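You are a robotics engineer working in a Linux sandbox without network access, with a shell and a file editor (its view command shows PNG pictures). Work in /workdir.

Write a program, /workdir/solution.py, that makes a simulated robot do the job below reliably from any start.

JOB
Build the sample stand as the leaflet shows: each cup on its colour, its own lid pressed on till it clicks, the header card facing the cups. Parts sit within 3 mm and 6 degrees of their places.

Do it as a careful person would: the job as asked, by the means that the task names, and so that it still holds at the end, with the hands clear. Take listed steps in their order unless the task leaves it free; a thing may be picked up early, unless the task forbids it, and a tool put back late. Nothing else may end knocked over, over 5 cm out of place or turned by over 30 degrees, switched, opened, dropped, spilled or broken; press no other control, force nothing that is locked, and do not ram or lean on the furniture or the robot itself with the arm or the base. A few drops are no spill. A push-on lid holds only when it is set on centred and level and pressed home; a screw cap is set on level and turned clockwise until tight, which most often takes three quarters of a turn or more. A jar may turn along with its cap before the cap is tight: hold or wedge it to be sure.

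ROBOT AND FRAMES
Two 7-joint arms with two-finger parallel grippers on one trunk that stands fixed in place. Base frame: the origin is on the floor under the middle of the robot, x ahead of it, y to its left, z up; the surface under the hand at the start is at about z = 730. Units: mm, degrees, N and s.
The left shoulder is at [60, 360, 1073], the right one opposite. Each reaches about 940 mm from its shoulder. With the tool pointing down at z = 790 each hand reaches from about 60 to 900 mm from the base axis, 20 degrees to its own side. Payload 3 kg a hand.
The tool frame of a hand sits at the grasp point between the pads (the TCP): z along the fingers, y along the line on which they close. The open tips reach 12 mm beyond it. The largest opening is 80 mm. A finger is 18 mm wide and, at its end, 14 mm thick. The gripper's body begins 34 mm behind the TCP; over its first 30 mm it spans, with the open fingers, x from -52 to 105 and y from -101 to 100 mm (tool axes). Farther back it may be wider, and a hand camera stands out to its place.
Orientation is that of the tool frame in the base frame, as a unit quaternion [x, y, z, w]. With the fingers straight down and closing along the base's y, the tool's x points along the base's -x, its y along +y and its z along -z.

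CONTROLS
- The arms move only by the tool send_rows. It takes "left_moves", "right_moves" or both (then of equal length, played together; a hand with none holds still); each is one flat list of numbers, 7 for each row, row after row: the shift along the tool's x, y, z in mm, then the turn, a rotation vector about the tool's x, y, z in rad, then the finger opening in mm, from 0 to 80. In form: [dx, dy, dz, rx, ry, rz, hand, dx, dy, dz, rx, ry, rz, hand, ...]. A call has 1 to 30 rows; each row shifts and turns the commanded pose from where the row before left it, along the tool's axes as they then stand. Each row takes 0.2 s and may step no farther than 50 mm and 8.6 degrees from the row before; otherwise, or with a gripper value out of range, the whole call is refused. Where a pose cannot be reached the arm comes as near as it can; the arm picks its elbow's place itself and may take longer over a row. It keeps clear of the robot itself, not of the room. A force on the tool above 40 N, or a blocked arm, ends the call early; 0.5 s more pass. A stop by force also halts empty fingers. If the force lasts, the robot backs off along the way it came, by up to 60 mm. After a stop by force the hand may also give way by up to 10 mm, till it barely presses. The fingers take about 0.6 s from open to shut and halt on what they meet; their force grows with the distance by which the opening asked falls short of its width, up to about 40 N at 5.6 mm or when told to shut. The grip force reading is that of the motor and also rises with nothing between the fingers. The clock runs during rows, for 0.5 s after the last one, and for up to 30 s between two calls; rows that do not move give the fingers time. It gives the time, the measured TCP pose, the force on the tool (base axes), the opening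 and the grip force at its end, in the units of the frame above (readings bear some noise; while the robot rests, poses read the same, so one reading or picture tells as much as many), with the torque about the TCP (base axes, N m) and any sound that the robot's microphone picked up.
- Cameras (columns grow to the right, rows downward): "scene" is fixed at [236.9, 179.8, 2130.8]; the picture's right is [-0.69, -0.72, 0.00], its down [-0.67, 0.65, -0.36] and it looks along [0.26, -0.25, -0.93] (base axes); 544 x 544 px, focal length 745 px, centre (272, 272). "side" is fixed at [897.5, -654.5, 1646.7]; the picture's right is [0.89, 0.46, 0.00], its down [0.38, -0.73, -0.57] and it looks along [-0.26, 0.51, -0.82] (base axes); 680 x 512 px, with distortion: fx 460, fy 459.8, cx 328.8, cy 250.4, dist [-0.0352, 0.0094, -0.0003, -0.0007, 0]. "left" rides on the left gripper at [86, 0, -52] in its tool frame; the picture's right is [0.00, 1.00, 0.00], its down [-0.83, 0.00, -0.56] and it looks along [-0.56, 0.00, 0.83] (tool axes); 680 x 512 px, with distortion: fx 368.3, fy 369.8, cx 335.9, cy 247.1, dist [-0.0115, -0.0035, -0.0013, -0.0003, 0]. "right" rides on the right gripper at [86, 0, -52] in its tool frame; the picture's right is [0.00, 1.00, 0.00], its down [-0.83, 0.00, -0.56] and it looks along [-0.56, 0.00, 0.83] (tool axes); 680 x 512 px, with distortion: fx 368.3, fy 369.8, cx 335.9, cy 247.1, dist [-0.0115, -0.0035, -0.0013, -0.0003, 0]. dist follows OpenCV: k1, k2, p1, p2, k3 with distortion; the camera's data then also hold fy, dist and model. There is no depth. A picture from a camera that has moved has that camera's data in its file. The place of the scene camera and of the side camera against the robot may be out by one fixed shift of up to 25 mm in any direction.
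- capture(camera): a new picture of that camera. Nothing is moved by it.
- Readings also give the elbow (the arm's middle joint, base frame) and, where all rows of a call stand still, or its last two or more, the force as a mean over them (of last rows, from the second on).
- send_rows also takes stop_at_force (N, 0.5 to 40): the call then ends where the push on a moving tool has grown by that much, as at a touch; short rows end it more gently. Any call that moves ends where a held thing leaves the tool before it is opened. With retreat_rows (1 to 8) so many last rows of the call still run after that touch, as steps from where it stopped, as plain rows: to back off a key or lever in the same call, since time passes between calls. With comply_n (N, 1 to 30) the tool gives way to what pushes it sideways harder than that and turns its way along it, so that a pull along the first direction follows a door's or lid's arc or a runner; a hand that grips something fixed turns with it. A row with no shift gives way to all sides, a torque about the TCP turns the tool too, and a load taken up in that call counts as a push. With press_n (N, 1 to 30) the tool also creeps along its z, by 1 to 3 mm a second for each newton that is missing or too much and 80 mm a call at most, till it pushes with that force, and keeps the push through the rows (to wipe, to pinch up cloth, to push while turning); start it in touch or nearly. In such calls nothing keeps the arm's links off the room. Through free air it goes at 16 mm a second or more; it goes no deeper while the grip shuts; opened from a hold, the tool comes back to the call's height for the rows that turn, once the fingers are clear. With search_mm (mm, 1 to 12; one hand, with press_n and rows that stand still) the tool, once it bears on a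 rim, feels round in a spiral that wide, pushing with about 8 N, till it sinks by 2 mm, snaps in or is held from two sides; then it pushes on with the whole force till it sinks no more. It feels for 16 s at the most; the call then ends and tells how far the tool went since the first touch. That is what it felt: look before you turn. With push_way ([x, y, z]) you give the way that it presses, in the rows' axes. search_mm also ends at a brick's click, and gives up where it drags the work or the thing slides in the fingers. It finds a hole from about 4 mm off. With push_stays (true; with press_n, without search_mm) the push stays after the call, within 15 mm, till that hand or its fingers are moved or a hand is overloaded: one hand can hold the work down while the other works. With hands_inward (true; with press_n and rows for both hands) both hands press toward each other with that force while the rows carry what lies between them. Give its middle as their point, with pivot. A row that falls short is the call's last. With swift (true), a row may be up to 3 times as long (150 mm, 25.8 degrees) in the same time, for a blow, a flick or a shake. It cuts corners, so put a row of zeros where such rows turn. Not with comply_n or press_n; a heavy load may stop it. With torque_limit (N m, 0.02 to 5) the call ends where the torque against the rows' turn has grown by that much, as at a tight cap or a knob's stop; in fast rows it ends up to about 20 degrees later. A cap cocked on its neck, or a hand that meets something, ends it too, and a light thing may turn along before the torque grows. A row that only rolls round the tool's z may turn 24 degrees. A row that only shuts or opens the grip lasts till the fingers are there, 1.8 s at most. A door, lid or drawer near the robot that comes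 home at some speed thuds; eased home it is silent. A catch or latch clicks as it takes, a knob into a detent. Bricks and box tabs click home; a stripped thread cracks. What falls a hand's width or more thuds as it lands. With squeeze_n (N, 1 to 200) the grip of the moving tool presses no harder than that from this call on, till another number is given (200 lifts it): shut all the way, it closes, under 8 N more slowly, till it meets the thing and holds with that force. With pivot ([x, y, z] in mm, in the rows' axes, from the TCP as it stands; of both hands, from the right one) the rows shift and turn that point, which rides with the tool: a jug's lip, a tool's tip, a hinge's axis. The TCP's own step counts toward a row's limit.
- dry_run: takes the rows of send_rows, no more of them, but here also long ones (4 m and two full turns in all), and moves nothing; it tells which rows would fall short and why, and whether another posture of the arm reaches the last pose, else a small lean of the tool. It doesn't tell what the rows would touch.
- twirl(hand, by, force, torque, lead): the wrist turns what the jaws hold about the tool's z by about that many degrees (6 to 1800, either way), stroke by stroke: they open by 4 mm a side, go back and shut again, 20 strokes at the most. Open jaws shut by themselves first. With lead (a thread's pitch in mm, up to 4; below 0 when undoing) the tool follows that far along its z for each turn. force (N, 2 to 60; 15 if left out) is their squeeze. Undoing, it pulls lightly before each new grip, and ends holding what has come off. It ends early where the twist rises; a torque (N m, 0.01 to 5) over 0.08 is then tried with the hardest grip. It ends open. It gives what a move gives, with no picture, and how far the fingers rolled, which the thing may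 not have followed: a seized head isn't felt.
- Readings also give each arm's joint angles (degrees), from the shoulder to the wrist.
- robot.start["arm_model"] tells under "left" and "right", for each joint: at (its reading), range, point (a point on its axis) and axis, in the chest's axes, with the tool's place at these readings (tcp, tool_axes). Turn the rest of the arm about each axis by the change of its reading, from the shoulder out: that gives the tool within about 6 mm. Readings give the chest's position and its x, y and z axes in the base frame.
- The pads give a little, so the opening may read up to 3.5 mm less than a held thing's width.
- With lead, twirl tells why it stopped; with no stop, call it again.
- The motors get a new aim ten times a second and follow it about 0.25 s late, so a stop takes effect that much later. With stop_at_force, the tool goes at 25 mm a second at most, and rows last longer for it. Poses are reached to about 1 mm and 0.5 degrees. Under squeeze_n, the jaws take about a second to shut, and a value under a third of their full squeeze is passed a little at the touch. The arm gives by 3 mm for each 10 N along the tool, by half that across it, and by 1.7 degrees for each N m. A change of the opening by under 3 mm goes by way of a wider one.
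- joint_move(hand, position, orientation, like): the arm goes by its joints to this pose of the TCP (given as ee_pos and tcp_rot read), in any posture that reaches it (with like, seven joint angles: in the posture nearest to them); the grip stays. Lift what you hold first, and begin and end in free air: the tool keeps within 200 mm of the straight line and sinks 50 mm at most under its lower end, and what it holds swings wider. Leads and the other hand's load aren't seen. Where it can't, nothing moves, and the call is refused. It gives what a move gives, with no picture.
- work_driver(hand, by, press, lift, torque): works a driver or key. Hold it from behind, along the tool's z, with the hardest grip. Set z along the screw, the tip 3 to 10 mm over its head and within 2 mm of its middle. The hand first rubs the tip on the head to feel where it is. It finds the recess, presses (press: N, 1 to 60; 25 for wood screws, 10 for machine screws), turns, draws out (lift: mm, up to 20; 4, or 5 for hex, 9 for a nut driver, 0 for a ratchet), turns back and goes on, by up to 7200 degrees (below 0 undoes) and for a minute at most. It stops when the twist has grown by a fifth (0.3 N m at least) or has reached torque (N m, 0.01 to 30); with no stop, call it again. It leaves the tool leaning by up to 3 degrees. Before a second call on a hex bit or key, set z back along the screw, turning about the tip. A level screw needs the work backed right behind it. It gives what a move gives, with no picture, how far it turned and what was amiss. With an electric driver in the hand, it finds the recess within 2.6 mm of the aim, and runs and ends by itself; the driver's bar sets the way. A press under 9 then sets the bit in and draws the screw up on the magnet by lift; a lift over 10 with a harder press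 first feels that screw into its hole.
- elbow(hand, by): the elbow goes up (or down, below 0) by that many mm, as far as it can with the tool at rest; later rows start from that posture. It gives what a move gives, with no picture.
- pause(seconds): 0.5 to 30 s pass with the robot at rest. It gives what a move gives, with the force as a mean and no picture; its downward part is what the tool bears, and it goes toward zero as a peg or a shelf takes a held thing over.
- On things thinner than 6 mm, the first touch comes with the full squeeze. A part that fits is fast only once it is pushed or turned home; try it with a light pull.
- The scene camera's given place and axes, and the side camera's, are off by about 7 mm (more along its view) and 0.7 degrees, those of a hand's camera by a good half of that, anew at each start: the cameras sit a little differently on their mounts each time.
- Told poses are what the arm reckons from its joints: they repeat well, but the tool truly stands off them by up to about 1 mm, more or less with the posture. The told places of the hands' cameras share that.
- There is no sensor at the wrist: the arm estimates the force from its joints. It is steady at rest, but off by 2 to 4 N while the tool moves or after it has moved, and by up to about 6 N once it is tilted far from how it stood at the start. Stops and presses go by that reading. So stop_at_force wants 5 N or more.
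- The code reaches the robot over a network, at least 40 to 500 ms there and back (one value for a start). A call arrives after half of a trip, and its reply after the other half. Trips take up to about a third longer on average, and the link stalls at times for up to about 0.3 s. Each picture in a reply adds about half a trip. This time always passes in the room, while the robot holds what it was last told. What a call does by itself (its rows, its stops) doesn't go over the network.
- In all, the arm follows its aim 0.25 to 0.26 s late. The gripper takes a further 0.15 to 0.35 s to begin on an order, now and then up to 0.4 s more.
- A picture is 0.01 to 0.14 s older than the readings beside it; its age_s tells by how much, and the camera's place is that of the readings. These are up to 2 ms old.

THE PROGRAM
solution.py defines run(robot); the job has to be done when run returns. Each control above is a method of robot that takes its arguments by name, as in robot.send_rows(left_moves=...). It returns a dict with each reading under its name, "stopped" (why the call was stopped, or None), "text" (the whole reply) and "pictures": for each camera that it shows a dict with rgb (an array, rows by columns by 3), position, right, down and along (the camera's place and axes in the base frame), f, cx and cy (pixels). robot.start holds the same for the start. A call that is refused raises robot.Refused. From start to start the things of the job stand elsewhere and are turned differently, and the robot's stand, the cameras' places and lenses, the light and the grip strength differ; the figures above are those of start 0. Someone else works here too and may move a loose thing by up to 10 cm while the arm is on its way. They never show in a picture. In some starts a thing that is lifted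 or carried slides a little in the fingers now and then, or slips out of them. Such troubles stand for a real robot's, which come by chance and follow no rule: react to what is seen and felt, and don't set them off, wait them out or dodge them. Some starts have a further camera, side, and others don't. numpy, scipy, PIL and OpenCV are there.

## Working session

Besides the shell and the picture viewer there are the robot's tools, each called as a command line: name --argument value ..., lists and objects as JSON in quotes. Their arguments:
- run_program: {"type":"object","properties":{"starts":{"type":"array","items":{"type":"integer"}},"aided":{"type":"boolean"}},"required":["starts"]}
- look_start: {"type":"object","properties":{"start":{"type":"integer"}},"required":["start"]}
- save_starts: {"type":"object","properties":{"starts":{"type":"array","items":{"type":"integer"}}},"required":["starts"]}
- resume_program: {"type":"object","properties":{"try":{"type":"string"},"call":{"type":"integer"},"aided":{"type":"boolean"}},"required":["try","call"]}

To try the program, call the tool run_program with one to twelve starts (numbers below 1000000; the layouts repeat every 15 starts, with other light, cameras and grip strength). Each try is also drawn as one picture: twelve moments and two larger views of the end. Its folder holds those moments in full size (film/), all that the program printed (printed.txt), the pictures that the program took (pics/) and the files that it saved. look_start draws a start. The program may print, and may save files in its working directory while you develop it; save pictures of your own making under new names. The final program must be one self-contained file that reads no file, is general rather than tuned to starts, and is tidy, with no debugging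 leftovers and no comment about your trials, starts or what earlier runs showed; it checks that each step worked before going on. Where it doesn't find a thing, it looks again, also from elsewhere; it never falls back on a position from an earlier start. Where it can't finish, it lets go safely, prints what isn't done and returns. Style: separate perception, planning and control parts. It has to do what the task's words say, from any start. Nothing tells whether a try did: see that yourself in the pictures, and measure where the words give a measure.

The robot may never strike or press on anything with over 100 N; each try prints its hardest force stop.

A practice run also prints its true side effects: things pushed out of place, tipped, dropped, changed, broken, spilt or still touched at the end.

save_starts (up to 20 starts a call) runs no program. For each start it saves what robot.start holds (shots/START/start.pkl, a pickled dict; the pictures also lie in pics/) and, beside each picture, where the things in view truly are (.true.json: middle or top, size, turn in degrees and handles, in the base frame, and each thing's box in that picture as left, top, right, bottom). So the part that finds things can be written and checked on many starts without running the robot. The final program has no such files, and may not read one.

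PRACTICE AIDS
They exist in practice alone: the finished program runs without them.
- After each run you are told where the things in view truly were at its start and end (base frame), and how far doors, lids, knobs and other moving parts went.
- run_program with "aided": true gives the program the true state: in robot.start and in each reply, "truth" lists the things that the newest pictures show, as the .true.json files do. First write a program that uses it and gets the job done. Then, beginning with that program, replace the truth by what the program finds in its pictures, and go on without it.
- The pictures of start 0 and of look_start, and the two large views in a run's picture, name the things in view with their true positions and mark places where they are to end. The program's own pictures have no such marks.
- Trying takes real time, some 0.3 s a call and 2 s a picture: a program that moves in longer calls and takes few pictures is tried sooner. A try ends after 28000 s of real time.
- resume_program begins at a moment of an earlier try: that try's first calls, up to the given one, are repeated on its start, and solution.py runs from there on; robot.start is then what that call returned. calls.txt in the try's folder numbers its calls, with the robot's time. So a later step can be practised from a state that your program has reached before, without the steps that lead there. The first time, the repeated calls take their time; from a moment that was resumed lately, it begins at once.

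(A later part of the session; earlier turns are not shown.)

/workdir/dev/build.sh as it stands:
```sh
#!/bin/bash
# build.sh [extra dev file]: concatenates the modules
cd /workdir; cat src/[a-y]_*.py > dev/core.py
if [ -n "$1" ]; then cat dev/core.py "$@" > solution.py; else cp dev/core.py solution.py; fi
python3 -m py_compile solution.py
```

```bash
cd /workdir; cat src/g_job.py
```

```text
# ======================================================================================
# The job: keeping track of the parts, and taking and setting them down
# ======================================================================================

TABLE, TRAVEL_HEIGHT = 730.0, 215.0
PARKING = (400, 520, 1020, 0)
SURVEY = ((400, 400, 1000, 0), (400, 110, 1000, 0), (650, 110, 1000, 0), (650, 400, 1000, 0),
          (810, 430, 1040, -90), (560, 300, 960, -90), (660, 170, 980, -165))
SECOND_LOOK = ((420, 300, 960, -165), (560, 420, 960, -165), (720, 300, 1000, 0), (520, 250, 960, 45), (720, 150, 1000, -90))
SQUEEZES = {'upright': (30,), 'shelf': (200,), 'peg': (20,), 'cup': (1.5, 2.2, 2.9, 3.6, 4.3), 'lid': (20,), 'card': (30,)}
UP = np.array([0.0, 0.0, 1.0])


def mirrored(side, x, y, z, yaw):
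    """A pose of the left hand, pointing down, or its mirror image for the right one."""
    return flat(x, SIDES[side] * y, z, SIDES[side] * yaw) @ DOWN


def raised(pose, height):
    return shift(z=height) @ pose


def misfit(thing, pose, goal):
    """How far any point of a part is from where it would be at the goal."""
    if not thing.shape.period:
        goal = goal @ turn('z', yaw_of(inverse(goal) @ pose))
    corners = thing.shape.corners()
    return np.linalg.norm(apply(pose, corners) - apply(goal, corners), axis=1).max()


@dataclass
class Hold:
    """A part between an arm's fingers: its pose in the tool frame, where it came from, and the shift
    that frees it from the opening into which it is going."""
    arm: Arm
    thing: Thing
    held: np.ndarray
    width: float
    origin: np.ndarray
    way_out: np.ndarray = None

    @property
    def pose(self):
        return self.arm.pose @ self.held

    @property
    def shape(self):
        if self.thing.kind != 'cup':
            return self.thing.shape
        return Squeezed(self.thing.shape, min(1.0, (self.arm.width + 1) / self.width))

    @property
    def filled(self):
        """Whether the fingers stand as far apart as the part asks."""
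        return 0.75 * self.width - 1.5 < self.arm.width < self.width + 2

    def tool_for(self, pose):
        return pose @ inverse(self.held)


class Workbench:
    """What is where, and the looking and moving that all steps share."""

    def __init__(self, robot):
        self.link = Link(robot)
        self.arms = {side: Arm(self.link, side) for side in SIDES}
        self.base, self.shelf = Thing('base', base_shape()), Thing('shelf', shelf_shape())
        self.card, self.holder = Thing('card', card_shape()), Thing('holder', holder_shape())
        self.uprights = [Thing('upright', upright_shape()) for _ in range(2)]
        self.pegs = [Thing('peg', peg_shape()) for _ in range(2)]
        self.cups = [Thing('cup', cup_shape(colour), colour) for colour in COLOURS]
        self.lids = [Thing('lid', lid_shape(colour), colour) for colour in COLOURS]
        self.parts = [self.base, self.shelf, self.card, *self.cups, *self.uprights, *self.lids, *self.pegs]
        self.things = [*self.parts, self.holder]
        self.level, self.planner, self.hold, self.card_home, self.dragged = TABLE, None, None, None, False

    # ---- seeing ----

    def tour(self, views):
        """Pictures of the table from both hands."""
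        pictures = []
        for arm in self.arms.values():
            own = []
            for view in views:
                self.travel(arm, mirrored(arm.side, *view))
                own.append(arm.look())
            if arm.camera.table_tint is None:
                calibrate_on_fingers(arm.camera, own[:3])
                learn_table_tint(arm.camera, own, self.level)
            pictures += own
        return pictures

    def survey(self):
        """Finds the stand and all loose parts anew, and maps what else stands about."""
        for thing in self.loose():
            thing.pose = None
        pictures = []
        for views in (SURVEY, SECOND_LOOK):
            pictures += self.tour(views)
            self.find_stand(pictures)
            for thing in self.loose():
                if thing.pose is None:
                    self.find_on_table(thing, pictures)
            if all(thing.pose is not None for thing in self.parts):
                break
        if self.base.pose is None:
            raise Trouble('the base is not to be seen')
        for thing in self.parts:
            if thing.seat is not None and not self.see(thing, pictures, SEATED).good(0.45):
                self.find_on_table(thing, pictures)
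        stand = self.stand()
        self.level += adjust(pictures, [stand] + [t for t in (*self.loose(), self.holder) if t.pose is not None])
        self.move_stand(stand.pose)
        self.planner = Planner(self.things, Surroundings(pictures, self.things, self.level), self.level)

    def loose(self):
        return [thing for thing in self.parts if thing.seat is None and thing is not self.base]

    def find_stand(self, pictures):
        stand = self.stand()
        backing, stand.pose = find(stand, pictures, [], self.level)
        if backing > 0.3:
            self.level += adjust(pictures, [stand], (10, 8, 6, 4, 3, 2))
            self.move_stand(stand.pose)

    def find_on_table(self, thing, pictures):
        last, thing.pose = thing.pose, None
        backing, pose = find(thing, pictures, self.parts if thing is self.card else self.things, self.level)
        if backing > (0.3 if thing.seat is None else 1.0):
            thing.pose, thing.seat = pose, None
            if thing is self.card:
                self.stand_card(pose)
        else:
            thing.pose = last

    def stand_card(self, pose):
        """Notes where the card stands in its holder, and the holder's first place."""
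        self.card.pose, self.holder.pose = pose, raised(pose, -CARD_SEAT)
        if self.card_home is None:
            self.card_home = pose

    def stand(self):
        """The base with all that is mounted on it."""
        members = [(self.base.shape, np.eye(4))] + [(t.shape, t.seat) for t in self.things if t.seat is not None]
        return Thing('stand', Group(members), pose=self.base.pose)

    def move_stand(self, pose):
        self.base.pose = pose
        for thing in self.things:
            if thing.seat is not None:
                thing.pose = pose @ thing.seat

    def see(self, thing, pictures, spread):
        """Fits a part that is not in the hand to pictures."""
        others = [] if thing.kind == 'stand' else known(self.things, thing)
        if self.hold is not None:
            others.append((self.hold.shape, pictures[0].hand @ self.hold.held))
        return confirm(thing, thing.pose, pictures, others, spread)

    def see_stand(self, picture):
        fit = self.see(self.stand(), [picture], STAND_AT_REST)
        if not fit.good(0.4):
            raise Trouble('the stand is not where it was')
        self.move_stand(fit.pose)

    def see_hold(self):
        hold, picture = self.hold, self.hold.arm.look()
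        others = blockers(picture, hold.thing.shape, hold.pose, self.things)
        fit = fit_in_hand(hold.shape, hold.held, picture, others, SOFT_IN_HAND if hold.thing.kind == 'cup' else IN_HAND)
        if not (hold.filled and fit.good(0.4)):
            raise Trouble(f'the {hold.thing} is not in the fingers as it was taken')
        hold.held = fit.pose
        return picture

    # ---- moving ----

    def make_way(self, arm):
        for other in self.arms.values():
            if other is not arm:
                self.park(other)

    def choose(self, plans):
        """The cheapest plan that the robot's own reckoning agrees with."""
        height = self.level + TRAVEL_HEIGHT
        for plan in plans[:6]:
            arm, tool = self.arms[plan.pick.side], plan.pick.tool
            self.make_way(arm)
            if arm.reaches(arm.route(tool, height) + route(arm.side, tool, plan.target @ plan.pick.grip.tool, height)):
                return plan
        return plans[0]

    def travel(self, arm, goal, above=0.0):
        """Takes a hand, with what it holds, over all things to a pose or to so far above it."""
        self.make_way(arm)
        end = raised(goal, above)
        if np.linalg.norm((end - arm.pose)[:2, 3]) < 15 and gap(end, arm.pose)[1] < 10:
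            arm.move(end, step=15)
        elif self.hold is None:
            arm.move(*arm.route(goal, max(end[2, 3], self.level + TRAVEL_HEIGHT))[:-1], end)
        else:
            corners = self.hold.thing.shape.corners()
            load = apply(self.hold.held, surface(*zip(corners.min(0), corners.max(0)), 12))
            height = self.planner.carrying_height(arm.side, arm.pose, arm.roll, goal, load)
            arm.move(*arm.route(goal, max(end[2, 3], height))[:-1], end, step=30)

    def park(self, arm):
        goal = mirrored(arm.side, *PARKING)
        if gap(arm.pose, goal)[0] > 30:
            arm.move(*arm.route(goal, self.level + TRAVEL_HEIGHT))

    def take(self, thing, pick):
        """Looks at the part from near by, brings the fingers round it and shuts them."""
        arm = self.arms[pick.side]
        arm.opening = pick.opening
        self.travel(arm, pick.tool, 65)
        fit = self.see(thing, [arm.look()], STANDING)
        if not fit.good():
            raise Trouble(f'the {thing} is not where it was')
        correction = fit.pose @ inverse(thing.pose)
        tool, thing.pose = correction @ pick.tool, fit.pose
        clear = apply(thing.pose, thing.shape.corners())[:, 2].max() - tool[2, 3] + FINGER_TIP + 8
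        arm.move(raised(tool, clear + 12), step=20)
        arm.settle(raised(tool, clear), 6 * UP, tolerance=0.8, tries=2)
        if arm.feel(UP * (tool - arm.pose)[2, 3], 7) > 2.5:
            raise Trouble(f'the fingers met something on the way to the {thing}')
        if pick.second is not None:
            arm.move(correction @ pick.second, step=3)
        for force in SQUEEZES[thing.kind]:
            if arm.shut(force) < pick.grip.width - 3:
                break
        hold = Hold(arm, thing, inverse(pick.grip.tool), pick.grip.width, thing.pose)
        if not hold.filled:
            raise Trouble(f'the fingers missed the {thing}')
        self.hold, thing.pose, thing.seat = hold, None, None

    def lift(self):
        self.hold.arm.slide(25 * self.hold.pose[:3, 2], step=8)

    def let_go(self):
        hold, self.hold = self.hold, None
        hold.thing.pose = hold.pose
        hold.arm.open(hold.width + 8)
        hold.arm.slide(20 * UP, step=8)
        hold.arm.slide(40 * UP)

    def lag(self, goal, way):
        """How far the held part still is from a pose, along a direction."""
        return (goal - self.hold.pose)[:3, 3] @ way

    def insert(self, goal, way, depth, point=(0, 0, 0), beyond=2.0):
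        """Pushes the held part home along a direction; its opening begins so far before the goal."""
        hold, arm = self.hold, self.hold.arm
        arm.settle(shift(*-(depth + 3) * way) @ hold.tool_for(goal), -6 * way, apply(hold.held, point))
        hold.way_out = -(depth + 6) * way
        arm.feel((self.lag(goal, way) + beyond) * way)
        for _ in range(2):
            if self.lag(goal, way) > 1.5:
                arm.press(way, 9, search_mm=3)

    def back_out(self):
        way_out, self.hold.way_out = self.hold.way_out, None
        if way_out is not None:
            self.hold.arm.slide(way_out, step=6, comply_n=4)

    def set_down(self, pose):
        hold = self.hold
        self.travel(hold.arm, hold.tool_for(pose), 50)
        if hold.thing is self.card:
            self.insert(pose, -UP, HOLDER_TOP - CARD_SEAT)
        else:
            hold.arm.feel((self.lag(pose, -UP) + 1) * -UP, 5)
        self.let_go()
        hold.thing.pose = flat(*hold.thing.pose[:2, 3], pose[2, 3], yaw_of(hold.thing.pose))

    def relay(self, plan):
        self.take(plan.thing, plan.pick)
        self.lift()
        self.see_hold()
        self.set_down(plan.target)

    def drag(self, plan):
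        """Drags the card along in its holder."""
        for obstacle in plan.obstacles:
            plans = self.planner.asides(obstacle, [self.card.pose, *plan.path])
            if not plans:
                raise Trouble(f'the {obstacle} is in the way of the card')
            self.relay(self.choose(plans))
        self.take(self.card, plan.pick)
        self.see_hold()
        hold = self.hold
        hold.arm.move(*(raised(hold.tool_for(pose), 2.5) for pose in [hold.origin, *plan.path]), step=8)
        hold.arm.slide(-2 * UP)
        self.let_go()
        self.dragged = True
        self.stand_card(flat(*self.card.pose[:2, 3], self.level + CARD_SEAT, yaw_of(self.card.pose)))

    def fetch(self, thing, seats, ignore=()):
        """Takes the part so that it can go to one of the seats. Returns that seat."""
        if thing.pose is None:
            raise Trouble(f'the {thing} is not to be seen')
        targets = [(self.base.pose @ seat @ symmetry, 0) for seat in seats for symmetry in symmetries(thing)]
        for _ in range(4):
            if plans := self.planner.plans(thing, targets, ignore):
                plan = self.choose(plans)
                self.take(thing, plan.pick)
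                self.lift()
                return inverse(self.base.pose) @ plan.target
            if plans := self.planner.relays(thing, targets, ignore):
                self.relay(self.choose(plans))
            elif plans := self.planner.clearings(thing, self.card, self.holder):
                self.drag(self.choose(plans))
            else:
                break
        raise Trouble(f'no hand can take the {thing} to its place')

    def still_held(self):
        """Whether the part is still between the fingers. The light grip for a cup may stall on nothing."""
        hold = self.hold
        hold.arm.still(4)
        if hold.filled and hold.thing.kind == 'cup':
            return fit_in_hand(hold.shape, hold.held, hold.arm.look(), (), SOFT_IN_HAND).good(0.35)
        return hold.filled

    def free_hands(self):
        """Puts back what a hand still holds, and takes both hands away."""
        if self.hold is not None and self.still_held():
            self.back_out()
            self.set_down(self.hold.origin)
        self.hold = None
        for arm in self.arms.values():
            if arm.opening == 0:
                arm.open(arm.width + 10)
            self.park(arm)
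```

```bash
cd /workdir; cat src/h_steps.py; cat dev/log.py dev/x2.py dev/blob.py dev/view.py dev/ed.py
```

```text
# ======================================================================================
# The job: the leaflet's steps
# ======================================================================================

class Assembly(Workbench):

    def aim(self, seat, receiver):
        """Measures the held part and the stand. Returns the seat, moved by the play of the part that offers it."""
        picture = self.see_hold()
        self.see_stand(picture)
        if receiver is None:
            return seat
        fit, before = self.see(receiver, [picture], PLAY), receiver.seat
        if not fit.good(0.3, 0):
            raise Trouble(f'the {receiver} is not where it was')
        if fit.good():
            receiver.pose, receiver.seat = fit.pose, inverse(self.base.pose) @ fit.pose
        return receiver.seat @ inverse(before) @ seat

    def mount(self, seat, offset, set_in, receiver=None):
        """Sets the held part in its seat from an offset, and lets go only when it is seen to sit right."""
        hold = self.hold
        for tries_left in (2, 1, 0):
            self.travel(hold.arm, shift(*offset) @ hold.tool_for(self.base.pose @ seat))
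            seat = self.aim(seat, receiver)
            doubt = set_in(self.base.pose @ seat)
            self.see_stand(self.see_hold())
            if misfit(hold.thing, hold.pose, self.base.pose @ seat) < 2.5 and not (doubt and tries_left):
                self.let_go()
                return self.check_seated(hold.thing, seat, hold.arm)
            self.back_out()
        raise Trouble(f'the {hold.thing} does not go into its place')

    def check_seated(self, thing, seat, arm):
        """Looks whether a part has stayed in its seat; in doubt, also from another side."""
        pictures = []
        for _ in range(2):
            if pictures:
                arm.move(raised(arm.pose, 40), raised(arm.pose @ turn('z', np.copysign(60, roll(arm.side, arm.pose))), 40))
            pictures.append(arm.look())
            fit = self.see(thing, pictures, SEATED)
            if fit.good(0.45) and misfit(thing, fit.pose, self.base.pose @ seat) < 3:
                thing.pose, thing.seat = fit.pose, inverse(self.base.pose) @ fit.pose
                return
        raise Trouble(f'the {thing} has not stayed in its place')

    def plug(self, seat, depth):
        self.mount(seat, (depth + 15) * UP, lambda goal: self.insert(goal, -UP, depth))

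    @staticmethod
    def vacant(seats, things):
        return [seat for seat in seats if all(t.seat is None or gap(seat, t.seat)[0] > 50 for t in things)]

    def fit_upright(self, upright):
        seats = [flat(x, ROW_Y, MORTISE_FLOOR) for x in span(MORTISE_X)]
        self.plug(self.fetch(upright, self.vacant(seats, self.uprights)), BASE_TOP - MORTISE_FLOOR)

    def fit_shelf(self, shelf):
        first, second = sorted((apply(t.seat, [0, 0, SHOULDER]) for t in self.uprights), key=lambda point: point[0])
        x, y, _ = second - first
        seat = flat(*(first + second)[:2] / 2, MORTISE_FLOOR + SHOULDER, np.degrees(np.arctan2(y, x)))
        self.plug(self.fetch(shelf, [seat], self.uprights), UPRIGHT_HEIGHT - SHOULDER)

    def fit_peg(self, peg):
        seats = [flat(*t.seat[:2, 3], MORTISE_FLOOR + CROSS_HOLE_Z - PEG_SIDE / 2, yaw_of(t.seat)) for t in self.uprights]
        seat = self.fetch(peg, self.vacant(seats, self.pegs), [self.shelf, *self.uprights])
        way, depth = (self.base.pose @ seat)[:3, 1], PEG_HALF + 11
        self.mount(seat, 8 * UP - (depth + 9) * way, lambda goal: self.insert(goal, way, depth, (0, PEG_HALF, 0), -0.3),
                   min(self.uprights, key=lambda upright: gap(upright.seat, seat)[0]))

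    def place_cup(self, cup):
        seat = self.fetch(cup, [flat(*apply(self.shelf.seat, [DOT_X[cup.colour], 0, 0])[:2], BASE_TOP)], [self.shelf])
        self.mount(seat, (SHELF_TOP - BASE_TOP + 15) * UP, self.lower_cup)

    def lower_cup(self, goal):
        hold, depth = self.hold, SHELF_TOP - BASE_TOP
        hold.arm.settle(raised(hold.tool_for(goal), depth + 3), 6 * UP, hold.held[:3, 3], 0.6)
        hold.way_out = (depth + 6) * UP
        hold.arm.feel(self.lag(goal, -UP) * -UP)

    def press_lid(self, lid):
        cup, height = self.cups[COLOURS.index(lid.colour)], CUP_HEIGHT[lid.colour]
        seat = self.fetch(lid, [flat(*apply(cup.seat, [0, 0, height])[:2], BASE_TOP + height - LID_OVERLAP)], [cup])
        self.mount(seat, (LID_OVERLAP + 20) * UP, self.snap_lid, cup)

    def snap_lid(self, goal):
        """Presses ever harder till the lid snaps on. Returns True if no snap was heard."""
        hold, snaps = self.hold, self.link.snaps
        hold.arm.settle(raised(hold.tool_for(goal), LID_OVERLAP + 3), 6 * UP, hold.held[:3, 3])
        hold.way_out = (LID_OVERLAP + 6) * UP
        hold.arm.feel(-10 * UP, 5, step=2)
        for force in (14, 22, 30):
            hold.arm.press(-UP, force, 1.0)
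            if self.link.snaps > snaps:
                return False
        return True

    def fit_card(self, card):
        if card.pose is not None and self.dragged and (plans := self.planner.drags(card, self.holder, [(self.card_home, 0)])):
            self.drag(self.choose(plans))
            self.dragged = False
        self.plug(self.fetch(card, [shift(0, SLOT_Y, SLOT_FLOOR)], [self.holder]), BASE_TOP - SLOT_FLOOR)

    def steps(self):
        return ([(self.fit_upright, t) for t in self.uprights] + [(self.fit_shelf, self.shelf)]
                + [(self.fit_peg, t) for t in self.pegs] + [(self.place_cup, t) for t in self.cups]
                + [(self.press_lid, t) for t in self.lids] + [(self.fit_card, self.card)])

    def pending(self):
        return [(step, thing) for step, thing in self.steps() if thing.seat is None]

    def build(self):
        """Does the steps in their order. After any trouble it frees the hands and looks over the table again."""
        troubles, in_order = Counter(), False
        while self.pending():
            try:
                if not in_order:
                    self.free_hands()
                    self.survey()
                    in_order = True
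                step, thing = self.pending()[0]
                step(thing)
            except Trouble as trouble:
                print(f'Trouble: {trouble}.')
                thing, in_order = self.pending()[0][1], False
                troubles[thing] += 1
                if troubles[thing] > 4:
                    break


def run(robot):
    job = Assembly(robot)
    for action in (job.build, job.free_hands):
        try:
            action()
        except (Trouble, robot.Refused) as trouble:
            print(f'Stopped: {trouble}.')
    missing = [str(thing) for _, thing in job.pending()]
    print(f'Not in place: {", ".join(missing)}.' if missing else 'The stand is built.')


# ---- development only ----
import pickle as _pk, time as _time
np.set_printoptions(precision=2, suppress=True, linewidth=200)
_T0 = _time.time(); _N = [0]; _C = [0]
def note(*a): print(f'[c{_C[0]} p{_N[0]} {_time.time()-_T0:.0f}s]', *a, flush=True)
def _wrap(cls, name, after):
    old = getattr(cls, name) if isinstance(cls, type) else cls[name]
    def new(*a, **k):
        r = old(*a, **k); after(r, *a, **k); return r
    setattr(cls, name, new) if isinstance(cls, type) else cls.__setitem__(name, new)
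def _call(r, self, control, **k):
    _C[0] += 1
    extra = [l for l in r['text'].split('\n') if l and not l.startswith(('left_', 'right_', 'time_s', 'chest')) and 'joints allow' not in l and not l.startswith('stops so far')]
    extra = [l.replace("the force on the tool changed by as much as was asked; the commanded pose now lies on the row's line, as far along as the tool got", 'touch') for l in extra]
    if control != 'capture' and extra and extra != ['every row is in reach']: note(' ', control, {a: b for a, b in k.items() if 'moves' not in a and a != 'push_way'}, ' | '.join(extra)[:260])
_wrap(Link, 'call', _call)
def _look(p, self):
    _N[0] += 1
    _pk.dump(dict(rgb=cv2.imencode('.png', p.rgb)[1], told=p.told, tool=p.tool, opening=p.opening, side=self.side, corr=self.camera.correction, tint=self.camera.table_tint, focal=p.focal, centre=p.centre, dist=p.distortion), open(f'p{_N[0]}.pkl', 'wb'))
_wrap(Arm, 'look', _look)
_B = []
_wrap(Workbench, '__init__', lambda r, self, *a: _B.append(self))
def _dump(tag, thing, start, fit):
    _pk.dump(dict(kind=thing.kind, colour=thing.colour, start=start, pose=fit.pose, members=[(k, c, t.seat) for t in _B[0].things if t.seat is not None for k, c in [(t.kind, t.colour)]] if thing.kind == 'stand' else None), open(f'f{_N[0]}_{tag}_{thing.kind}.pkl', 'wb'))
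    note(' ', tag, thing, f'agree {fit.agreement:.2f}/{fit.points}', 'moved', untwist(inverse(start) @ fit.pose) if tag == 'see' else untwist(fit.pose @ inverse(start)))
_wrap(globals(), 'confirm', lambda r, thing, pose, *a, **k: _dump('see', thing, pose, r))
_F = []
_wrap(globals(), 'fit_in_hand', lambda r, shape, held, *a, **k: _F.append((held, r)))
_oldsee = Workbench.see_hold
def _see(self, *a, **k):
    hold = self.hold
    try: return _oldsee(self, *a, **k)
    finally:
        if _F: _dump('hand', hold.thing, *_F.pop()); note('    width', hold.arm.width)
Workbench.see_hold = _see
_wrap(globals(), 'misfit', lambda r, thing, pose, goal: note('  misfit', thing, round(r, 2), untwist(inverse(goal) @ pose)))
_wrap(globals(), 'find', lambda r, thing, *a: note('  find', thing, round(r[0], 2), None if r[1] is None else (r[1][:3, 3].round(1), round(yaw_of(r[1]), 1))))
_wrap(Arm, 'press', lambda r, self, way, force, *a, **k: note('  press', force, r, self.pose[:3, 3], 'F', self.force, 'w', self.width))
_wrap(Arm, 'settle', lambda r, self, goal, *a, **k: note('  settle', untwist(inverse(goal) @ self.pose)))
_wrap(Arm, 'feel', lambda r, self, goal, *a, **k: note('  feel short', round(r, 2), 'F', self.force))
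_wrap(Arm, 'reaches', lambda r, self, *a: r or note('  NOT REACHED'))
_wrap(Arm, 'shut', lambda r, self, f: note('  shut', r, self.read('finger_force')))
_oldtake = Workbench.take
def _take(self, thing, pick):
    note('TAKE', thing, pick.side, 'cost', round(pick.cost, 1), 'at', pick.tool[:3, 3].round(), 'lean', round(180 - tilt_of(pick.tool)), 'roll', round(roll(pick.side, pick.tool)), 'w', pick.grip.width, round(pick.opening), 'rough' if pick.grip.rough else '', 'TIP' if pick.second is not None else '')
    return _oldtake(self, thing, pick)
Workbench.take = _take
_wrap(Assembly, 'check_seated', lambda r, self, *a: save_state(self, str(_C[0])))
_wrap(Workbench, 'survey', lambda r, self: save_state(self, str(_C[0])))
def save_state(b, name):
    _pk.dump(dict(level=b.level, home=b.card_home, dragged=b.dragged, poses=[(t.pose, t.seat) for t in b.things], heights=b.planner.surroundings.heights, cams={s: (a.camera.correction, a.camera.table_tint, a.camera.told_mount, a.opening) for s, a in b.arms.items()}), open(f'state_{name}.pkl', 'wb'))
    note('STATE', name)
def load_state(b, blob):
    S = _pk.loads(blob); b.level = S['level']; b.card_home = S['home']; b.dragged = S.get('dragged', False)
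    for t, (p, s) in zip(b.things, S['poses']): t.pose, t.seat = p, s
    for s, a in b.arms.items():
        a.camera.correction, a.camera.table_tint, m, a.opening = S['cams'][s]; a.camera.mounts = [untwist(m)] * 7
    U = Surroundings.__new__(Surroundings); U.origin = np.array([200.0, -760.0, b.level]); U.heights = S['heights']
    U.room = 8 * (ndimage.distance_transform_edt(~(8 * np.arange(42) < U.heights[..., None])) - 0.5)
    b.planner = Planner(b.things, U, b.level)

_oldinit = Assembly.__init__
def _init(self, robot):
    _oldinit(self, robot); load_state(self, BLOB)
    self.free_hands = self.survey = lambda: self.__dict__.pop('free_hands', None) or self.__dict__.pop('survey', None)
Assembly.__init__ = _init
import sys,base64,zlib
print('import base64 as _b64, zlib as _zl')
print('BLOB = _zl.decompress(_b64.b64decode(%r))' % base64.b64encode(zlib.compress(open(sys.argv[1],'rb').read())).decode())
from data import *
import sys
def loadpic(run,n):
    d=pickle.load(open(f'/workdir/runs/{run}/p{n}.pkl','rb'))
    cam=Camera(); cam.correction=d['corr']; cam.table_tint=d['tint']
    T=d['told']; data=dict(position=T[:3,3],right=T[:3,0],down=T[:3,1],along=T[:3,2],f=d['focal'][0],fy=d['focal'][1],cx=d['centre'][0]+.4,cy=d['centre'][1]+.4,dist=d['dist'],rgb=cv2.imdecode(d['rgb'],1))
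    p=Picture(data,cam,d['tool'],d['opening']); p.side=d['side']; return p
def shape_of(k,c): return globals()[k+'_shape'](*([c] if c else []))
def fits(run,n,p):
    out=[]
    for f in sorted(glob.glob(f'/workdir/runs/{run}/f{n}_*.pkl')):
        d=pickle.load(open(f,'rb')); out.append((Group([(base_shape(),np.eye(4))]+[(shape_of(k,c),q) for k,c,q in d['members']]) if d['kind']=='stand' else shape_of(d['kind'],d['colour']),p.hand@d['pose'] if '_hand_' in f else d['pose']))
    return out
def show(run,n,scale=1):
    p=loadpic(run,n); F=fits(run,n,p)
    im=overlay(p,[(s,q,[o for o in F if o[0] is not s]) for s,q in F],2)
    im=cv2.resize(im,None,fx=scale/2,fy=scale/2,interpolation=cv2.INTER_AREA); cv2.putText(im,str(n),(5,22),0,.7,(255,255,0),2); return im
if __name__=='__main__':
    ns=sys.argv[2:]; mosaic([show(sys.argv[1],int(n),1.5 if len(ns)==1 else 1 if len(ns)<5 else .7) for n in ns],1 if len(ns)==1 else 2 if len(ns)<5 else 3,'/tmp/v.png')
def sub(p, a, b, n=1):
    p='/workdir/'+p; s=open(p).read(); assert a in s, (p, a); open(p,'w').write(s.replace(a,b) if n==0 else s.replace(a,b,n))
def between(p, a, b, new):
    p='/workdir/'+p; s=open(p).read(); i=s.index(a); j=s.index(b,i) if b else len(s); open(p,'w').write(s[:i]+new+s[j:])
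```

```bash
cd /workdir; dev/build.sh dev/log.py
```

```text
(no output)
```

run_program --starts '[5,9,4,7]'

```text
start 5: the program ran to its end; ended at 1145 s after 544 calls; force stops 0; side effects: ss cup yellow broken; ss cup green broken; picture: runs/023_start5/film.png
truly, at the start (base frame, mm): sample stand base middle [603.0, 19.0, 741.0], turned -91.0 degrees; holed shelf middle [705.0, 13.0, 734.0], turned -89.0 degrees; wooden upright middle [775.0, 345.0, 758.0], turned 107.0 degrees; dark cross peg middle [794.0, -192.0, 734.0], turned 18.0 degrees; wooden upright middle [787.0, 21.0, 758.0], turned 45.0 degrees; dark cross peg middle [654.0, -387.0, 734.0], turned 118.0 degrees; header card middle [875.0, -288.0, 793.0], turned -85.0 degrees; yellow sample cup middle [585.0, 323.0, 751.0], turned -81.0 degrees; green sample cup middle [480.0, 307.0, 753.0], turned -15.0 degrees; red sample cup middle [856.0, 362.0, 755.0], turned -179.0 degrees; blue sample cup middle [666.0, 352.0, 758.0], turned 110.0 degrees; black sample cup middle [504.0, 162.0, 762.0], turned -11.0 degrees; yellow cup lid middle [493.0, -217.0, 737.0], turned -29.0 degrees; green cup lid middle [466.0, -320.0, 737.0], turned -105.0 degrees; red cup lid middle [651.0, -228.0, 737.0], turned 86.0 degrees; blue cup lid middle [748.0, -305.0, 737.0], turned -146.0 degrees
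truly, at the end (base frame, mm): sample stand base middle [618.0, 19.0, 741.0], turned -95.0 degrees; holed shelf middle [610.0, 18.0, 772.0], turned -95.0 degrees; wooden upright middle [594.0, -156.0, 768.0], turned 85.0 degrees; dark cross peg middle [595.0, -157.0, 781.0], turned 85.0 degrees; wooden upright middle [627.0, 194.0, 768.0], turned -95.0 degrees; dark cross peg middle [626.0, 194.0, 781.0], turned 85.0 degrees; header card middle [875.0, -288.0, 793.0], turned -85.0 degrees; yellow sample cup middle [622.0, 150.0, 773.0], turned -88.0 degrees; green sample cup middle [617.0, 91.0, 775.0], turned -35.0 degrees; red sample cup middle [612.0, 30.0, 777.0], turned 130.0 degrees; blue sample cup middle [605.0, -37.0, 780.0], turned 73.0 degrees; black sample cup middle [529.0, 152.0, 753.0], turned -55.0 degrees; yellow cup lid middle [493.0, -217.0, 737.0], turned -29.0 degrees; green cup lid middle [466.0, -320.0, 737.0], turned -105.0 degrees; red cup lid middle [651.0, -228.0, 737.0], turned 86.0 degrees; blue cup lid middle [748.0, -305.0, 737.0], turned -146.0 degrees
0.93 -0.59  0.41  0.03]
[c491 p157 1412s]   see red cup agree 0.94/1474 moved [-0.36 -0.63  0.14 -0.25 -0.03  0.01]
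[c491 p157 1413s]   see blue cup agree 0.94/1457 moved [-0.68  0.67  0.08  0.35  0.53  0.01]
[c491 p157 1413s]   see upright agree 0.83/959 moved [-0.03  0.81 -0.42  0.11 -0.29 -0.41]
[c491 p157 1414s]   see upright agree 0.84/1019 moved [ 0.52 -0.24 -0.64 -0.04  0.07  0.41]
[c491 p157 1414s]   see peg agree 0.91/899 moved [ 0.05  0.17 -0.69 -0.47  0.1  -0.11]
[c491 p157 1414s]   see peg agree 0.90/995 moved [-0.12 -0.27 -0.36 -0.86  0.27 -0.15]
[c491 p157 1419s] STATE 491
Trouble: the black cup is not to be seen.
[c521 p171 1527s]   find stand 2.13 (array([617. ,  17.8, 729.8]), np.float64(-95.1))
[c521 p171 1528s]   find card 1.94 (array([ 875.7, -287.4,  734.5]), np.float64(-84.6))
[c521 p171 1528s]   find black cup 0.0 (array([814. , 168.3, 728.4]), np.float64(0.0))
[c521 p171 1528s]   find yellow lid 2.97 (array([ 494.2, -216.1,  728.4]), np.float64(0.0))
[c521 p171 1528s]   find green lid 2.81 (array([ 466.8, -319.1,  728.4]), np.float64(-0.0))
[c521 p171 1529s]   find red lid 2.18 (array([ 651.1, -227. ,  728.4]), np.float64(-0.1))
[c521 p171 1529s]   find blue lid 2.97 (array([ 748.3, -303.9,  728.4]), np.float64(0.1))
[c521 p171 1529s]   find black lid 1.2 (array([ 601.8, -312.6,  728.4]), np.float64(0.0))
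[c543 p181 1618s]   find stand 1.72 (array([616.9,  17.7, 729.6]), np.float64(-95.2))
[c543 p181 1619s]   find black cup 0.0 (array([560.8, 119.2, 728.4]), np.float64(-0.1))
[c543 p181 1620s]   see shelf agree 0.91/5644 moved [ 0.11 -0.22  0.18  0.19  0.03 -0.06]
[c543 p181 1620s]   see yellow cup agree 0.70/1436 moved [ 0.02  0.29  0.21 -1.42 -0.04  0.02]
[c543 p181 1621s]   see green cup agree 0.69/1665 moved [ 0.83  2.22 -0.94 -0.59  0.37  0.02]
[c543 p181 1621s]   see red cup agree 0.93/1469 moved [-0.45 -0.64  0.1  -0.23  0.05  0.01]
[c543 p181 1621s]   see blue cup agree 0.94/1442 moved [-0.71  0.63  0.02  0.36  0.53  0.  ]
[c543 p181 1621s]   see upright agree 0.85/957 moved [-0.13  0.91 -0.42  0.2  -0.23 -0.39]
[c543 p181 1622s]   see upright agree 0.86/1022 moved [ 0.48 -0.33 -0.59 -0.06  0.15  0.47]
[c543 p181 1622s]   see peg agree 0.90/895 moved [-0.    0.1  -0.71 -0.43  0.09 -0.12]
[c543 p181 1622s]   see peg agree 0.90/986 moved [-0.07 -0.28 -0.38 -0.86  0.26 -0.17]
[c543 p181 1625s] STATE 543
Trouble: the black cup is not to be seen.
Not in place: black cup, yellow lid, green lid, red lid, blue lid, black lid, card.

start 9: the program ran to its end; ended at 647 s after 260 calls; force stops 0; side effects: none; picture: runs/023_start9/film.png
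truly, at the start (base frame, mm): sample stand base middle [613.0, 61.0, 741.0], turned -92.0 degrees; holed shelf middle [712.0, 65.0, 734.0], turned -90.0 degrees; wooden upright middle [780.0, 113.0, 758.0], turned -146.0 degrees; dark cross peg middle [726.0, -176.0, 734.0], turned -179.0 degrees; wooden upright middle [507.0, 161.0, 758.0], turned 85.0 degrees; dark cross peg middle [501.0, -48.0, 734.0], turned -118.0 degrees; header card middle [842.0, -241.0, 793.0], turned -88.0 degrees; yellow sample cup middle [803.0, 435.0, 751.0], turned -156.0 degrees; green sample cup middle [500.0, 275.0, 753.0], turned 36.0 degrees; red sample cup middle [787.0, 329.0, 755.0], turned -24.0 degrees; blue sample cup middle [599.0, 397.0, 758.0], turned -74.0 degrees; black sample cup middle [695.0, 333.0, 762.0], turned 125.0 degrees; yellow cup lid middle [474.0, -139.0, 737.0], turned 72.0 degrees; green cup lid middle [489.0, -277.0, 737.0], turned -99.0 degrees; red cup lid middle [633.0, -204.0, 737.0], turned 83.0 degrees; blue cup lid middle [737.0, -266.0, 737.0], turned 53.0 degrees
truly, at the end (base frame, mm): sample stand base middle [613.0, 61.0, 741.0], turned -92.0 degrees; holed shelf middle [685.0, 58.0, 746.0], turned -92.0 degrees; wooden upright middle [613.0, 237.0, 768.0], turned 88.0 degrees; dark cross peg middle [726.0, -176.0, 734.0], turned -179.0 degrees; wooden upright middle [598.0, -114.0, 768.0], turned 88.0 degrees; dark cross peg middle [501.0, -48.0, 734.0], turned -118.0 degrees; header card middle [842.0, -241.0, 793.0], turned -88.0 degrees; yellow sample cup middle [803.0, 435.0, 751.0], turned -156.0 degrees; green sample cup middle [500.0, 275.0, 753.0], turned 36.0 degrees; red sample cup middle [787.0, 329.0, 755.0], turned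 -24.0 degrees; blue sample cup middle [599.0, 397.0, 758.0], turned -74.0 degrees; black sample cup middle [695.0, 333.0, 762.0], turned 125.0 degrees; yellow cup lid middle [474.0, -139.0, 737.0], turned 72.0 degrees; green cup lid middle [489.0, -277.0, 737.0], turned -99.0 degrees; red cup lid middle [633.0, -204.0, 737.0], turned 83.0 degrees; blue cup lid middle [737.0, -266.0, 737.0], turned 53.0 degrees
176.7,  729.7]), np.float64(0.7))
[c221 p87 705s]   find stand 2.33 (array([612.8,  60.6, 729.7]), np.float64(-92.4))
[c221 p87 709s]   find shelf 0.61 (array([684.5,  57.7, 729.5]), np.float64(-92.4))
[c221 p87 710s]   see upright agree 0.89/2447 moved [ 0.47 -0.1  -0.24 -0.07 -0.65  0.12]
[c221 p87 711s]   see upright agree 0.87/2145 moved [ 0.44  0.24 -0.88 -0.38 -0.26  0.13]
[c221 p87 716s] STATE 221
[c223 p87 737s] TAKE shelf left cost 6.0 at [683.  36. 742.] lean 0 roll 70 w 25.5 40  
[c225 p88 743s]   see shelf agree 0.49/309 moved [-0.71  0.12 -0.13 -0.    0.   -0.02]
Trouble: the shelf is not where it was.
[c255 p102 821s]   find stand 2.49 (array([612.8,  60.5, 729.5]), np.float64(-92.4))
[c255 p102 823s]   find shelf 0.31 (array([684.5,  59.2, 729.6]), np.float64(-92.3))
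[c255 p102 823s]   find card 2.15 (array([ 842.1, -241.4,  735.7]), np.float64(-87.7))
[c255 p102 824s]   find yellow cup 3.57 (array([804. , 435. , 729.6]), np.float64(0.0))
[c255 p102 824s]   find green cup 3.64 (array([500.6, 274.4, 729.6]), np.float64(-0.1))
[c255 p102 825s]   find red cup 2.65 (array([787.4, 328.2, 729.6]), np.float64(-1.8))
[c255 p102 825s]   find blue cup 2.11 (array([599.9, 396.6, 729.6]), np.float64(0.6))
[c255 p102 826s]   find black cup 2.62 (array([695.9, 332.8, 729.6]), np.float64(0.9))
[c255 p102 826s]   find yellow lid 3.63 (array([ 474.9, -139.1,  729.6]), np.float64(-0.1))
[c255 p102 826s]   find green lid 2.76 (array([ 489.4, -276.9,  729.6]), np.float64(-0.1))
[c255 p102 826s]   find red lid 2.72 (array([ 633.3, -203.9,  729.6]), np.float64(0.4))
[c255 p102 826s]   find blue lid 2.27 (array([ 737.9, -265.7,  729.6]), np.float64(-0.2))
[c255 p102 827s]   find black lid 3.48 (array([ 366.4, -202.3,  729.6]), np.float64(-0.3))
[c255 p102 827s]   find peg 4.0 (array([501.8, -48.5, 729.6]), np.float64(62.5))
[c255 p102 827s]   find peg 3.6 (array([ 726.7, -176.6,  729.6]), np.float64(0.8))
[c255 p102 828s]   see upright agree 0.88/1781 moved [ 0.48 -0.2  -0.24 -0.21 -0.64  0.08]
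[c255 p102 828s]   see upright agree 0.89/1684 moved [ 0.39  0.32 -0.97 -0.38 -0.16  0.16]
[c255 p102 830s] STATE 255
[c257 p102 848s] TAKE shelf left cost 6.1 at [683.  37. 743.] lean 0 roll 70 w 25.5 40  
[c259 p103 854s]   see shelf agree 0.49/304 moved [ 1.48 -0.44 -0.06  0.   -0.   -0.01]
Trouble: the shelf is not where it was.
Not in place: shelf, peg, peg, yellow cup, green cup, red cup, blue cup, black cup, yellow lid, green lid, red lid, blue lid, black lid, card.

start 4: the program ran to its end; ended at 719 s after 348 calls; force stops 0; side effects: none; picture: runs/023_start4/film.png
truly, at the start (base frame, mm): sample stand base middle [554.0, -31.0, 741.0], turned -77.0 degrees; holed shelf middle [694.0, -24.0, 734.0], turned -89.0 degrees; wooden upright middle [775.0, 190.0, 758.0], turned 165.0 degrees; dark cross peg middle [924.0, -240.0, 734.0], turned -70.0 degrees; wooden upright middle [769.0, 56.0, 758.0], turned -55.0 degrees; dark cross peg middle [915.0, -295.0, 734.0], turned 114.0 degrees; header card middle [834.0, -326.0, 793.0], turned -99.0 degrees; yellow sample cup middle [659.0, 331.0, 751.0], turned -125.0 degrees; green sample cup middle [507.0, 230.0, 753.0], turned 137.0 degrees; red sample cup middle [773.0, 330.0, 755.0], turned -23.0 degrees; blue sample cup middle [657.0, 254.0, 758.0], turned -7.0 degrees; black sample cup middle [376.0, 185.0, 762.0], turned -126.0 degrees; yellow cup lid middle [519.0, -290.0, 737.0], turned -89.0 degrees; green cup lid middle [585.0, -410.0, 737.0], turned -19.0 degrees; red cup lid middle [618.0, -302.0, 737.0], turned 36.0 degrees; blue cup lid middle [790.0, -86.0, 737.0], turned -1.0 degrees
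truly, at the end (base frame, mm): sample stand base middle [554.0, -31.0, 741.0], turned -77.0 degrees; holed shelf middle [547.0, -32.0, 772.0], turned -77.0 degrees; wooden upright middle [508.0, 140.0, 768.0], turned 103.0 degrees; dark cross peg middle [583.0, -204.0, 781.0], turned 103.0 degrees; wooden upright middle [586.0, -204.0, 768.0], turned -77.0 degrees; dark cross peg middle [910.0, -280.0, 734.0], turned 150.0 degrees; header card middle [692.0, -225.0, 794.0], turned -158.0 degrees; yellow sample cup middle [659.0, 331.0, 751.0], turned -125.0 degrees; green sample cup middle [507.0, 230.0, 753.0], turned 137.0 degrees; red sample cup middle [773.0, 330.0, 755.0], turned -23.0 degrees; blue sample cup middle [657.0, 254.0, 758.0], turned -7.0 degrees; black sample cup middle [376.0, 185.0, 762.0], turned -126.0 degrees; yellow cup lid middle [519.0, -290.0, 737.0], turned -89.0 degrees; green cup lid middle [585.0, -410.0, 737.0], turned -19.0 degrees; red cup lid middle [618.0, -302.0, 737.0], turned 36.0 degrees; blue cup lid middle [790.0, -86.0, 737.0], turned -1.0 degrees
} right hand would fall short: row 5, 6, 7, 8 (row 5: the arm is stretched; short by 42.0 mm and 43.0 degrees; another posture of the arm reaches the last pose)
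[c333 p95 985s]   NOT REACHED
[c334 p95 986s]   dry_run {} right hand would fall short: row 4, 5, 6, 7, 8, 9, 10 (row 4: the arm is stretched; short by 3.0 mm and 3.0 degrees; another posture of the arm reaches the last pose)
[c334 p95 986s]   NOT REACHED
[c335 p95 987s]   dry_run {} right hand would fall short: row 4, 5, 6, 7, 8, 9, 10 (row 4: the arm is stretched; short by 3.0 mm and 3.0 degrees; another posture of the arm reaches the last pose)
[c335 p95 987s]   NOT REACHED
[c336 p95 989s]   dry_run {} right hand would fall short: row 4, 5, 6, 7, 8, 9, 10, 13, 14 (row 4: the arm is stretched; short by 3.0 mm and 3.0 degrees; another posture of the arm reaches the last pose)
[c336 p95 989s]   NOT REACHED
[c336 p95 989s] TAKE peg right cost 12.6 at [ 898. -300.  746.] lean 34 roll -151 w 8.8 23 rough 
[c337 p95 994s]   send_rows {} right hand out of reach, approached as far as the arm can: row 20 (row 20: the arm is stretched; short by 4.0 mm and 3.0 degrees)
[c338 p95 995s]   send_rows {} right hand out of reach, approached as far as the arm can: row 1 (row 1: the arm is stretched; short by 7.0 mm and 7.0 degrees)
[c339 p96 996s]   see peg agree 0.99/140 moved [-0.22  0.28  0.   -0.    0.    0.24]
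[c340 p96 997s]   send_rows {} right hand out of reach, approached as far as the arm can: row 1 (row 1: the arm is stretched; short by 11.0 mm and 6.0 degrees)
[c341 p96 999s]   send_rows {} right hand out of reach, approached as far as the arm can: row 1 (row 1: the arm is stretched; short by 6.0 mm and 3.0 degrees)
[c342 p96 1001s]   send_rows {} right hand out of reach, approached as far as the arm can: row 1 (row 1: the arm is stretched; short by 6.0 mm and 3.0 degrees)
[c343 p96 1002s]   send_rows {} right hand out of reach, approached as far as the arm can: row 1 (row 1: the arm is stretched; short by 15.0 mm and 0.0 degrees)
[c344 p96 1002s]   send_rows {} right hand out of reach, approached as far as the arm can: row 1 (row 1: the arm is stretched; short by 16.0 mm and 0.0 degrees)
[c344 p96 1002s]   settle [  98.03 -127.83 -157.9    55.64   -6.35 -117.26]
[c347 p96 1016s]   feel short 2.54 F [-1.9  1.1  0.1]
Trouble: the fingers met something on the way to the peg.
Not in place: peg, yellow cup, green cup, red cup, blue cup, black cup, yellow lid, green lid, red lid, blue lid, black lid, card.

start 7: the program crashed; ended at 394 s after 203 calls; force stops 1, the hardest at 40 N; side effects: none; picture: runs/023_start7/film.png
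truly, at the start (base frame, mm): sample stand base middle [493.0, 10.0, 741.0], turned 94.0 degrees; holed shelf middle [712.0, 65.0, 734.0], turned -90.0 degrees; wooden upright middle [785.0, 123.0, 758.0], turned -97.0 degrees; dark cross peg middle [912.0, -151.0, 734.0], turned 39.0 degrees; wooden upright middle [681.0, 302.0, 758.0], turned 116.0 degrees; dark cross peg middle [659.0, -83.0, 734.0], turned -2.0 degrees; header card middle [833.0, -168.0, 793.0], turned -80.0 degrees; yellow sample cup middle [789.0, 297.0, 751.0], turned -36.0 degrees; green sample cup middle [474.0, 335.0, 753.0], turned 88.0 degrees; red sample cup middle [777.0, 394.0, 755.0], turned 33.0 degrees; blue sample cup middle [394.0, 431.0, 758.0], turned -97.0 degrees; black sample cup middle [628.0, 380.0, 762.0], turned 109.0 degrees; yellow cup lid middle [432.0, -366.0, 737.0], turned -44.0 degrees; green cup lid middle [372.0, -133.0, 737.0], turned 19.0 degrees; red cup lid middle [720.0, -194.0, 737.0], turned -85.0 degrees; blue cup lid middle [607.0, 139.0, 737.0], turned -66.0 degrees
truly, at the end (base frame, mm): sample stand base middle [493.0, 10.0, 741.0], turned 94.0 degrees; holed shelf middle [500.0, 11.0, 772.0], turned 94.0 degrees; wooden upright middle [512.0, -165.0, 768.0], turned -86.0 degrees; dark cross peg middle [912.0, -150.0, 734.0], turned -178.0 degrees; wooden upright middle [488.0, 186.0, 768.0], turned 94.0 degrees; dark cross peg middle [511.0, -166.0, 781.0], turned -86.0 degrees; header card middle [674.0, -111.0, 794.0], turned -139.0 degrees; yellow sample cup middle [789.0, 297.0, 751.0], turned -36.0 degrees; green sample cup middle [474.0, 335.0, 753.0], turned 88.0 degrees; red sample cup middle [777.0, 394.0, 755.0], turned 33.0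 degrees; blue sample cup middle [394.0, 431.0, 758.0], turned -97.0 degrees; black sample cup middle [628.0, 380.0, 762.0], turned 109.0 degrees; yellow cup lid middle [432.0, -366.0, 737.0], turned -44.0 degrees; green cup lid middle [372.0, -133.0, 737.0], turned 19.0 degrees; red cup lid middle [381.0, -263.0, 737.0], turned -84.0 degrees; blue cup lid middle [607.0, 139.0, 737.0], turned -66.0 degrees
  find yellow cup 3.11 (array([789.2, 297. , 728.5]), np.float64(-0.2))
[c181 p50 466s]   find green cup 2.34 (array([473.1, 334.9, 728.5]), np.float64(0.0))
[c181 p50 467s]   find red cup 2.28 (array([777.1, 394.2, 728.5]), np.float64(-0.2))
[c181 p50 467s]   find blue cup 0.7 (array([393.7, 431.1, 728.5]), np.float64(-0.1))
[c181 p50 468s]   find black cup 1.16 (array([627.1, 381. , 728.5]), np.float64(0.2))
[c181 p50 468s]   find yellow lid 2.8 (array([ 430.5, -366.4,  728.5]), np.float64(0.2))
[c181 p50 468s]   find green lid 2.3 (array([ 369.8, -132.8,  728.5]), np.float64(-0.8))
[c181 p50 468s]   find red lid 2.74 (array([ 379.2, -262.9,  728.5]), np.float64(-0.1))
[c181 p50 469s]   find blue lid 2.2 (array([606.4, 139.1, 728.5]), np.float64(-0.3))
[c181 p50 469s]   find black lid 3.9 (array([ 743. , -313.1,  728.5]), np.float64(0.2))
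[c181 p50 469s]   find peg 2.17 (array([ 908.9, -151.4,  728.5]), np.float64(1.5))
[c203 p60 548s]   find stand 1.39 (array([492.4,   9.7, 729.5]), np.float64(93.9))
[c203 p60 550s]   find card 0.03 (array([ 674.5, -113. ,  734.5]), np.float64(-139.4))
[c203 p60 552s]   see shelf agree 0.94/7475 moved [ 0.14 -0.18  0.25 -0.08  0.   -0.01]
[c203 p60 552s]   see upright agree 0.80/1094 moved [ 0.18 -0.21 -0.65  0.21 -0.13  0.17]
[c203 p60 553s]   see upright agree 0.86/1016 moved [ 0.38  0.54 -0.67  0.82 -0.41 -0.01]
[c203 p60 553s]   see peg agree 0.93/1211 moved [ 0.43 -0.65 -1.43  0.52  0.33 -0.01]
[c203 p60 558s] STATE 203
Traceback (most recent call last):
  File "solution.py", line 1987, in run
    action()
    ~~~~~~^^
  File "solution.py", line 1974, in build
    step(thing)
    ~~~~^^^^^^^
  File "solution.py", line 1918, in fit_peg
    seat = self.fetch(peg, self.vacant(seats, self.pegs), [self.shelf, *self.uprights])
  File "solution.py", line 1827, in fetch
    elif plans := self.planner.clearings(thing, self.card, self.holder):
                  ~~~~~~~~~~~~~~~~~~~~~~^^^^^^^^^^^^^^^^^^^^^^^^^^^^^^^
  File "solution.py", line 1361, in clearings
    goal = here @ turn('z', bearing) @ shift(distance) @ turn('z', yaw - bearing)
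           ~~~~~^~~~~~~~~~~~~~~~~~~~
ValueError: matmul: Input operand 0 does not have enough dimensions (has 0, gufunc core with signature (n?,k),(k,m?)->(n?,m?) requires 1)
```

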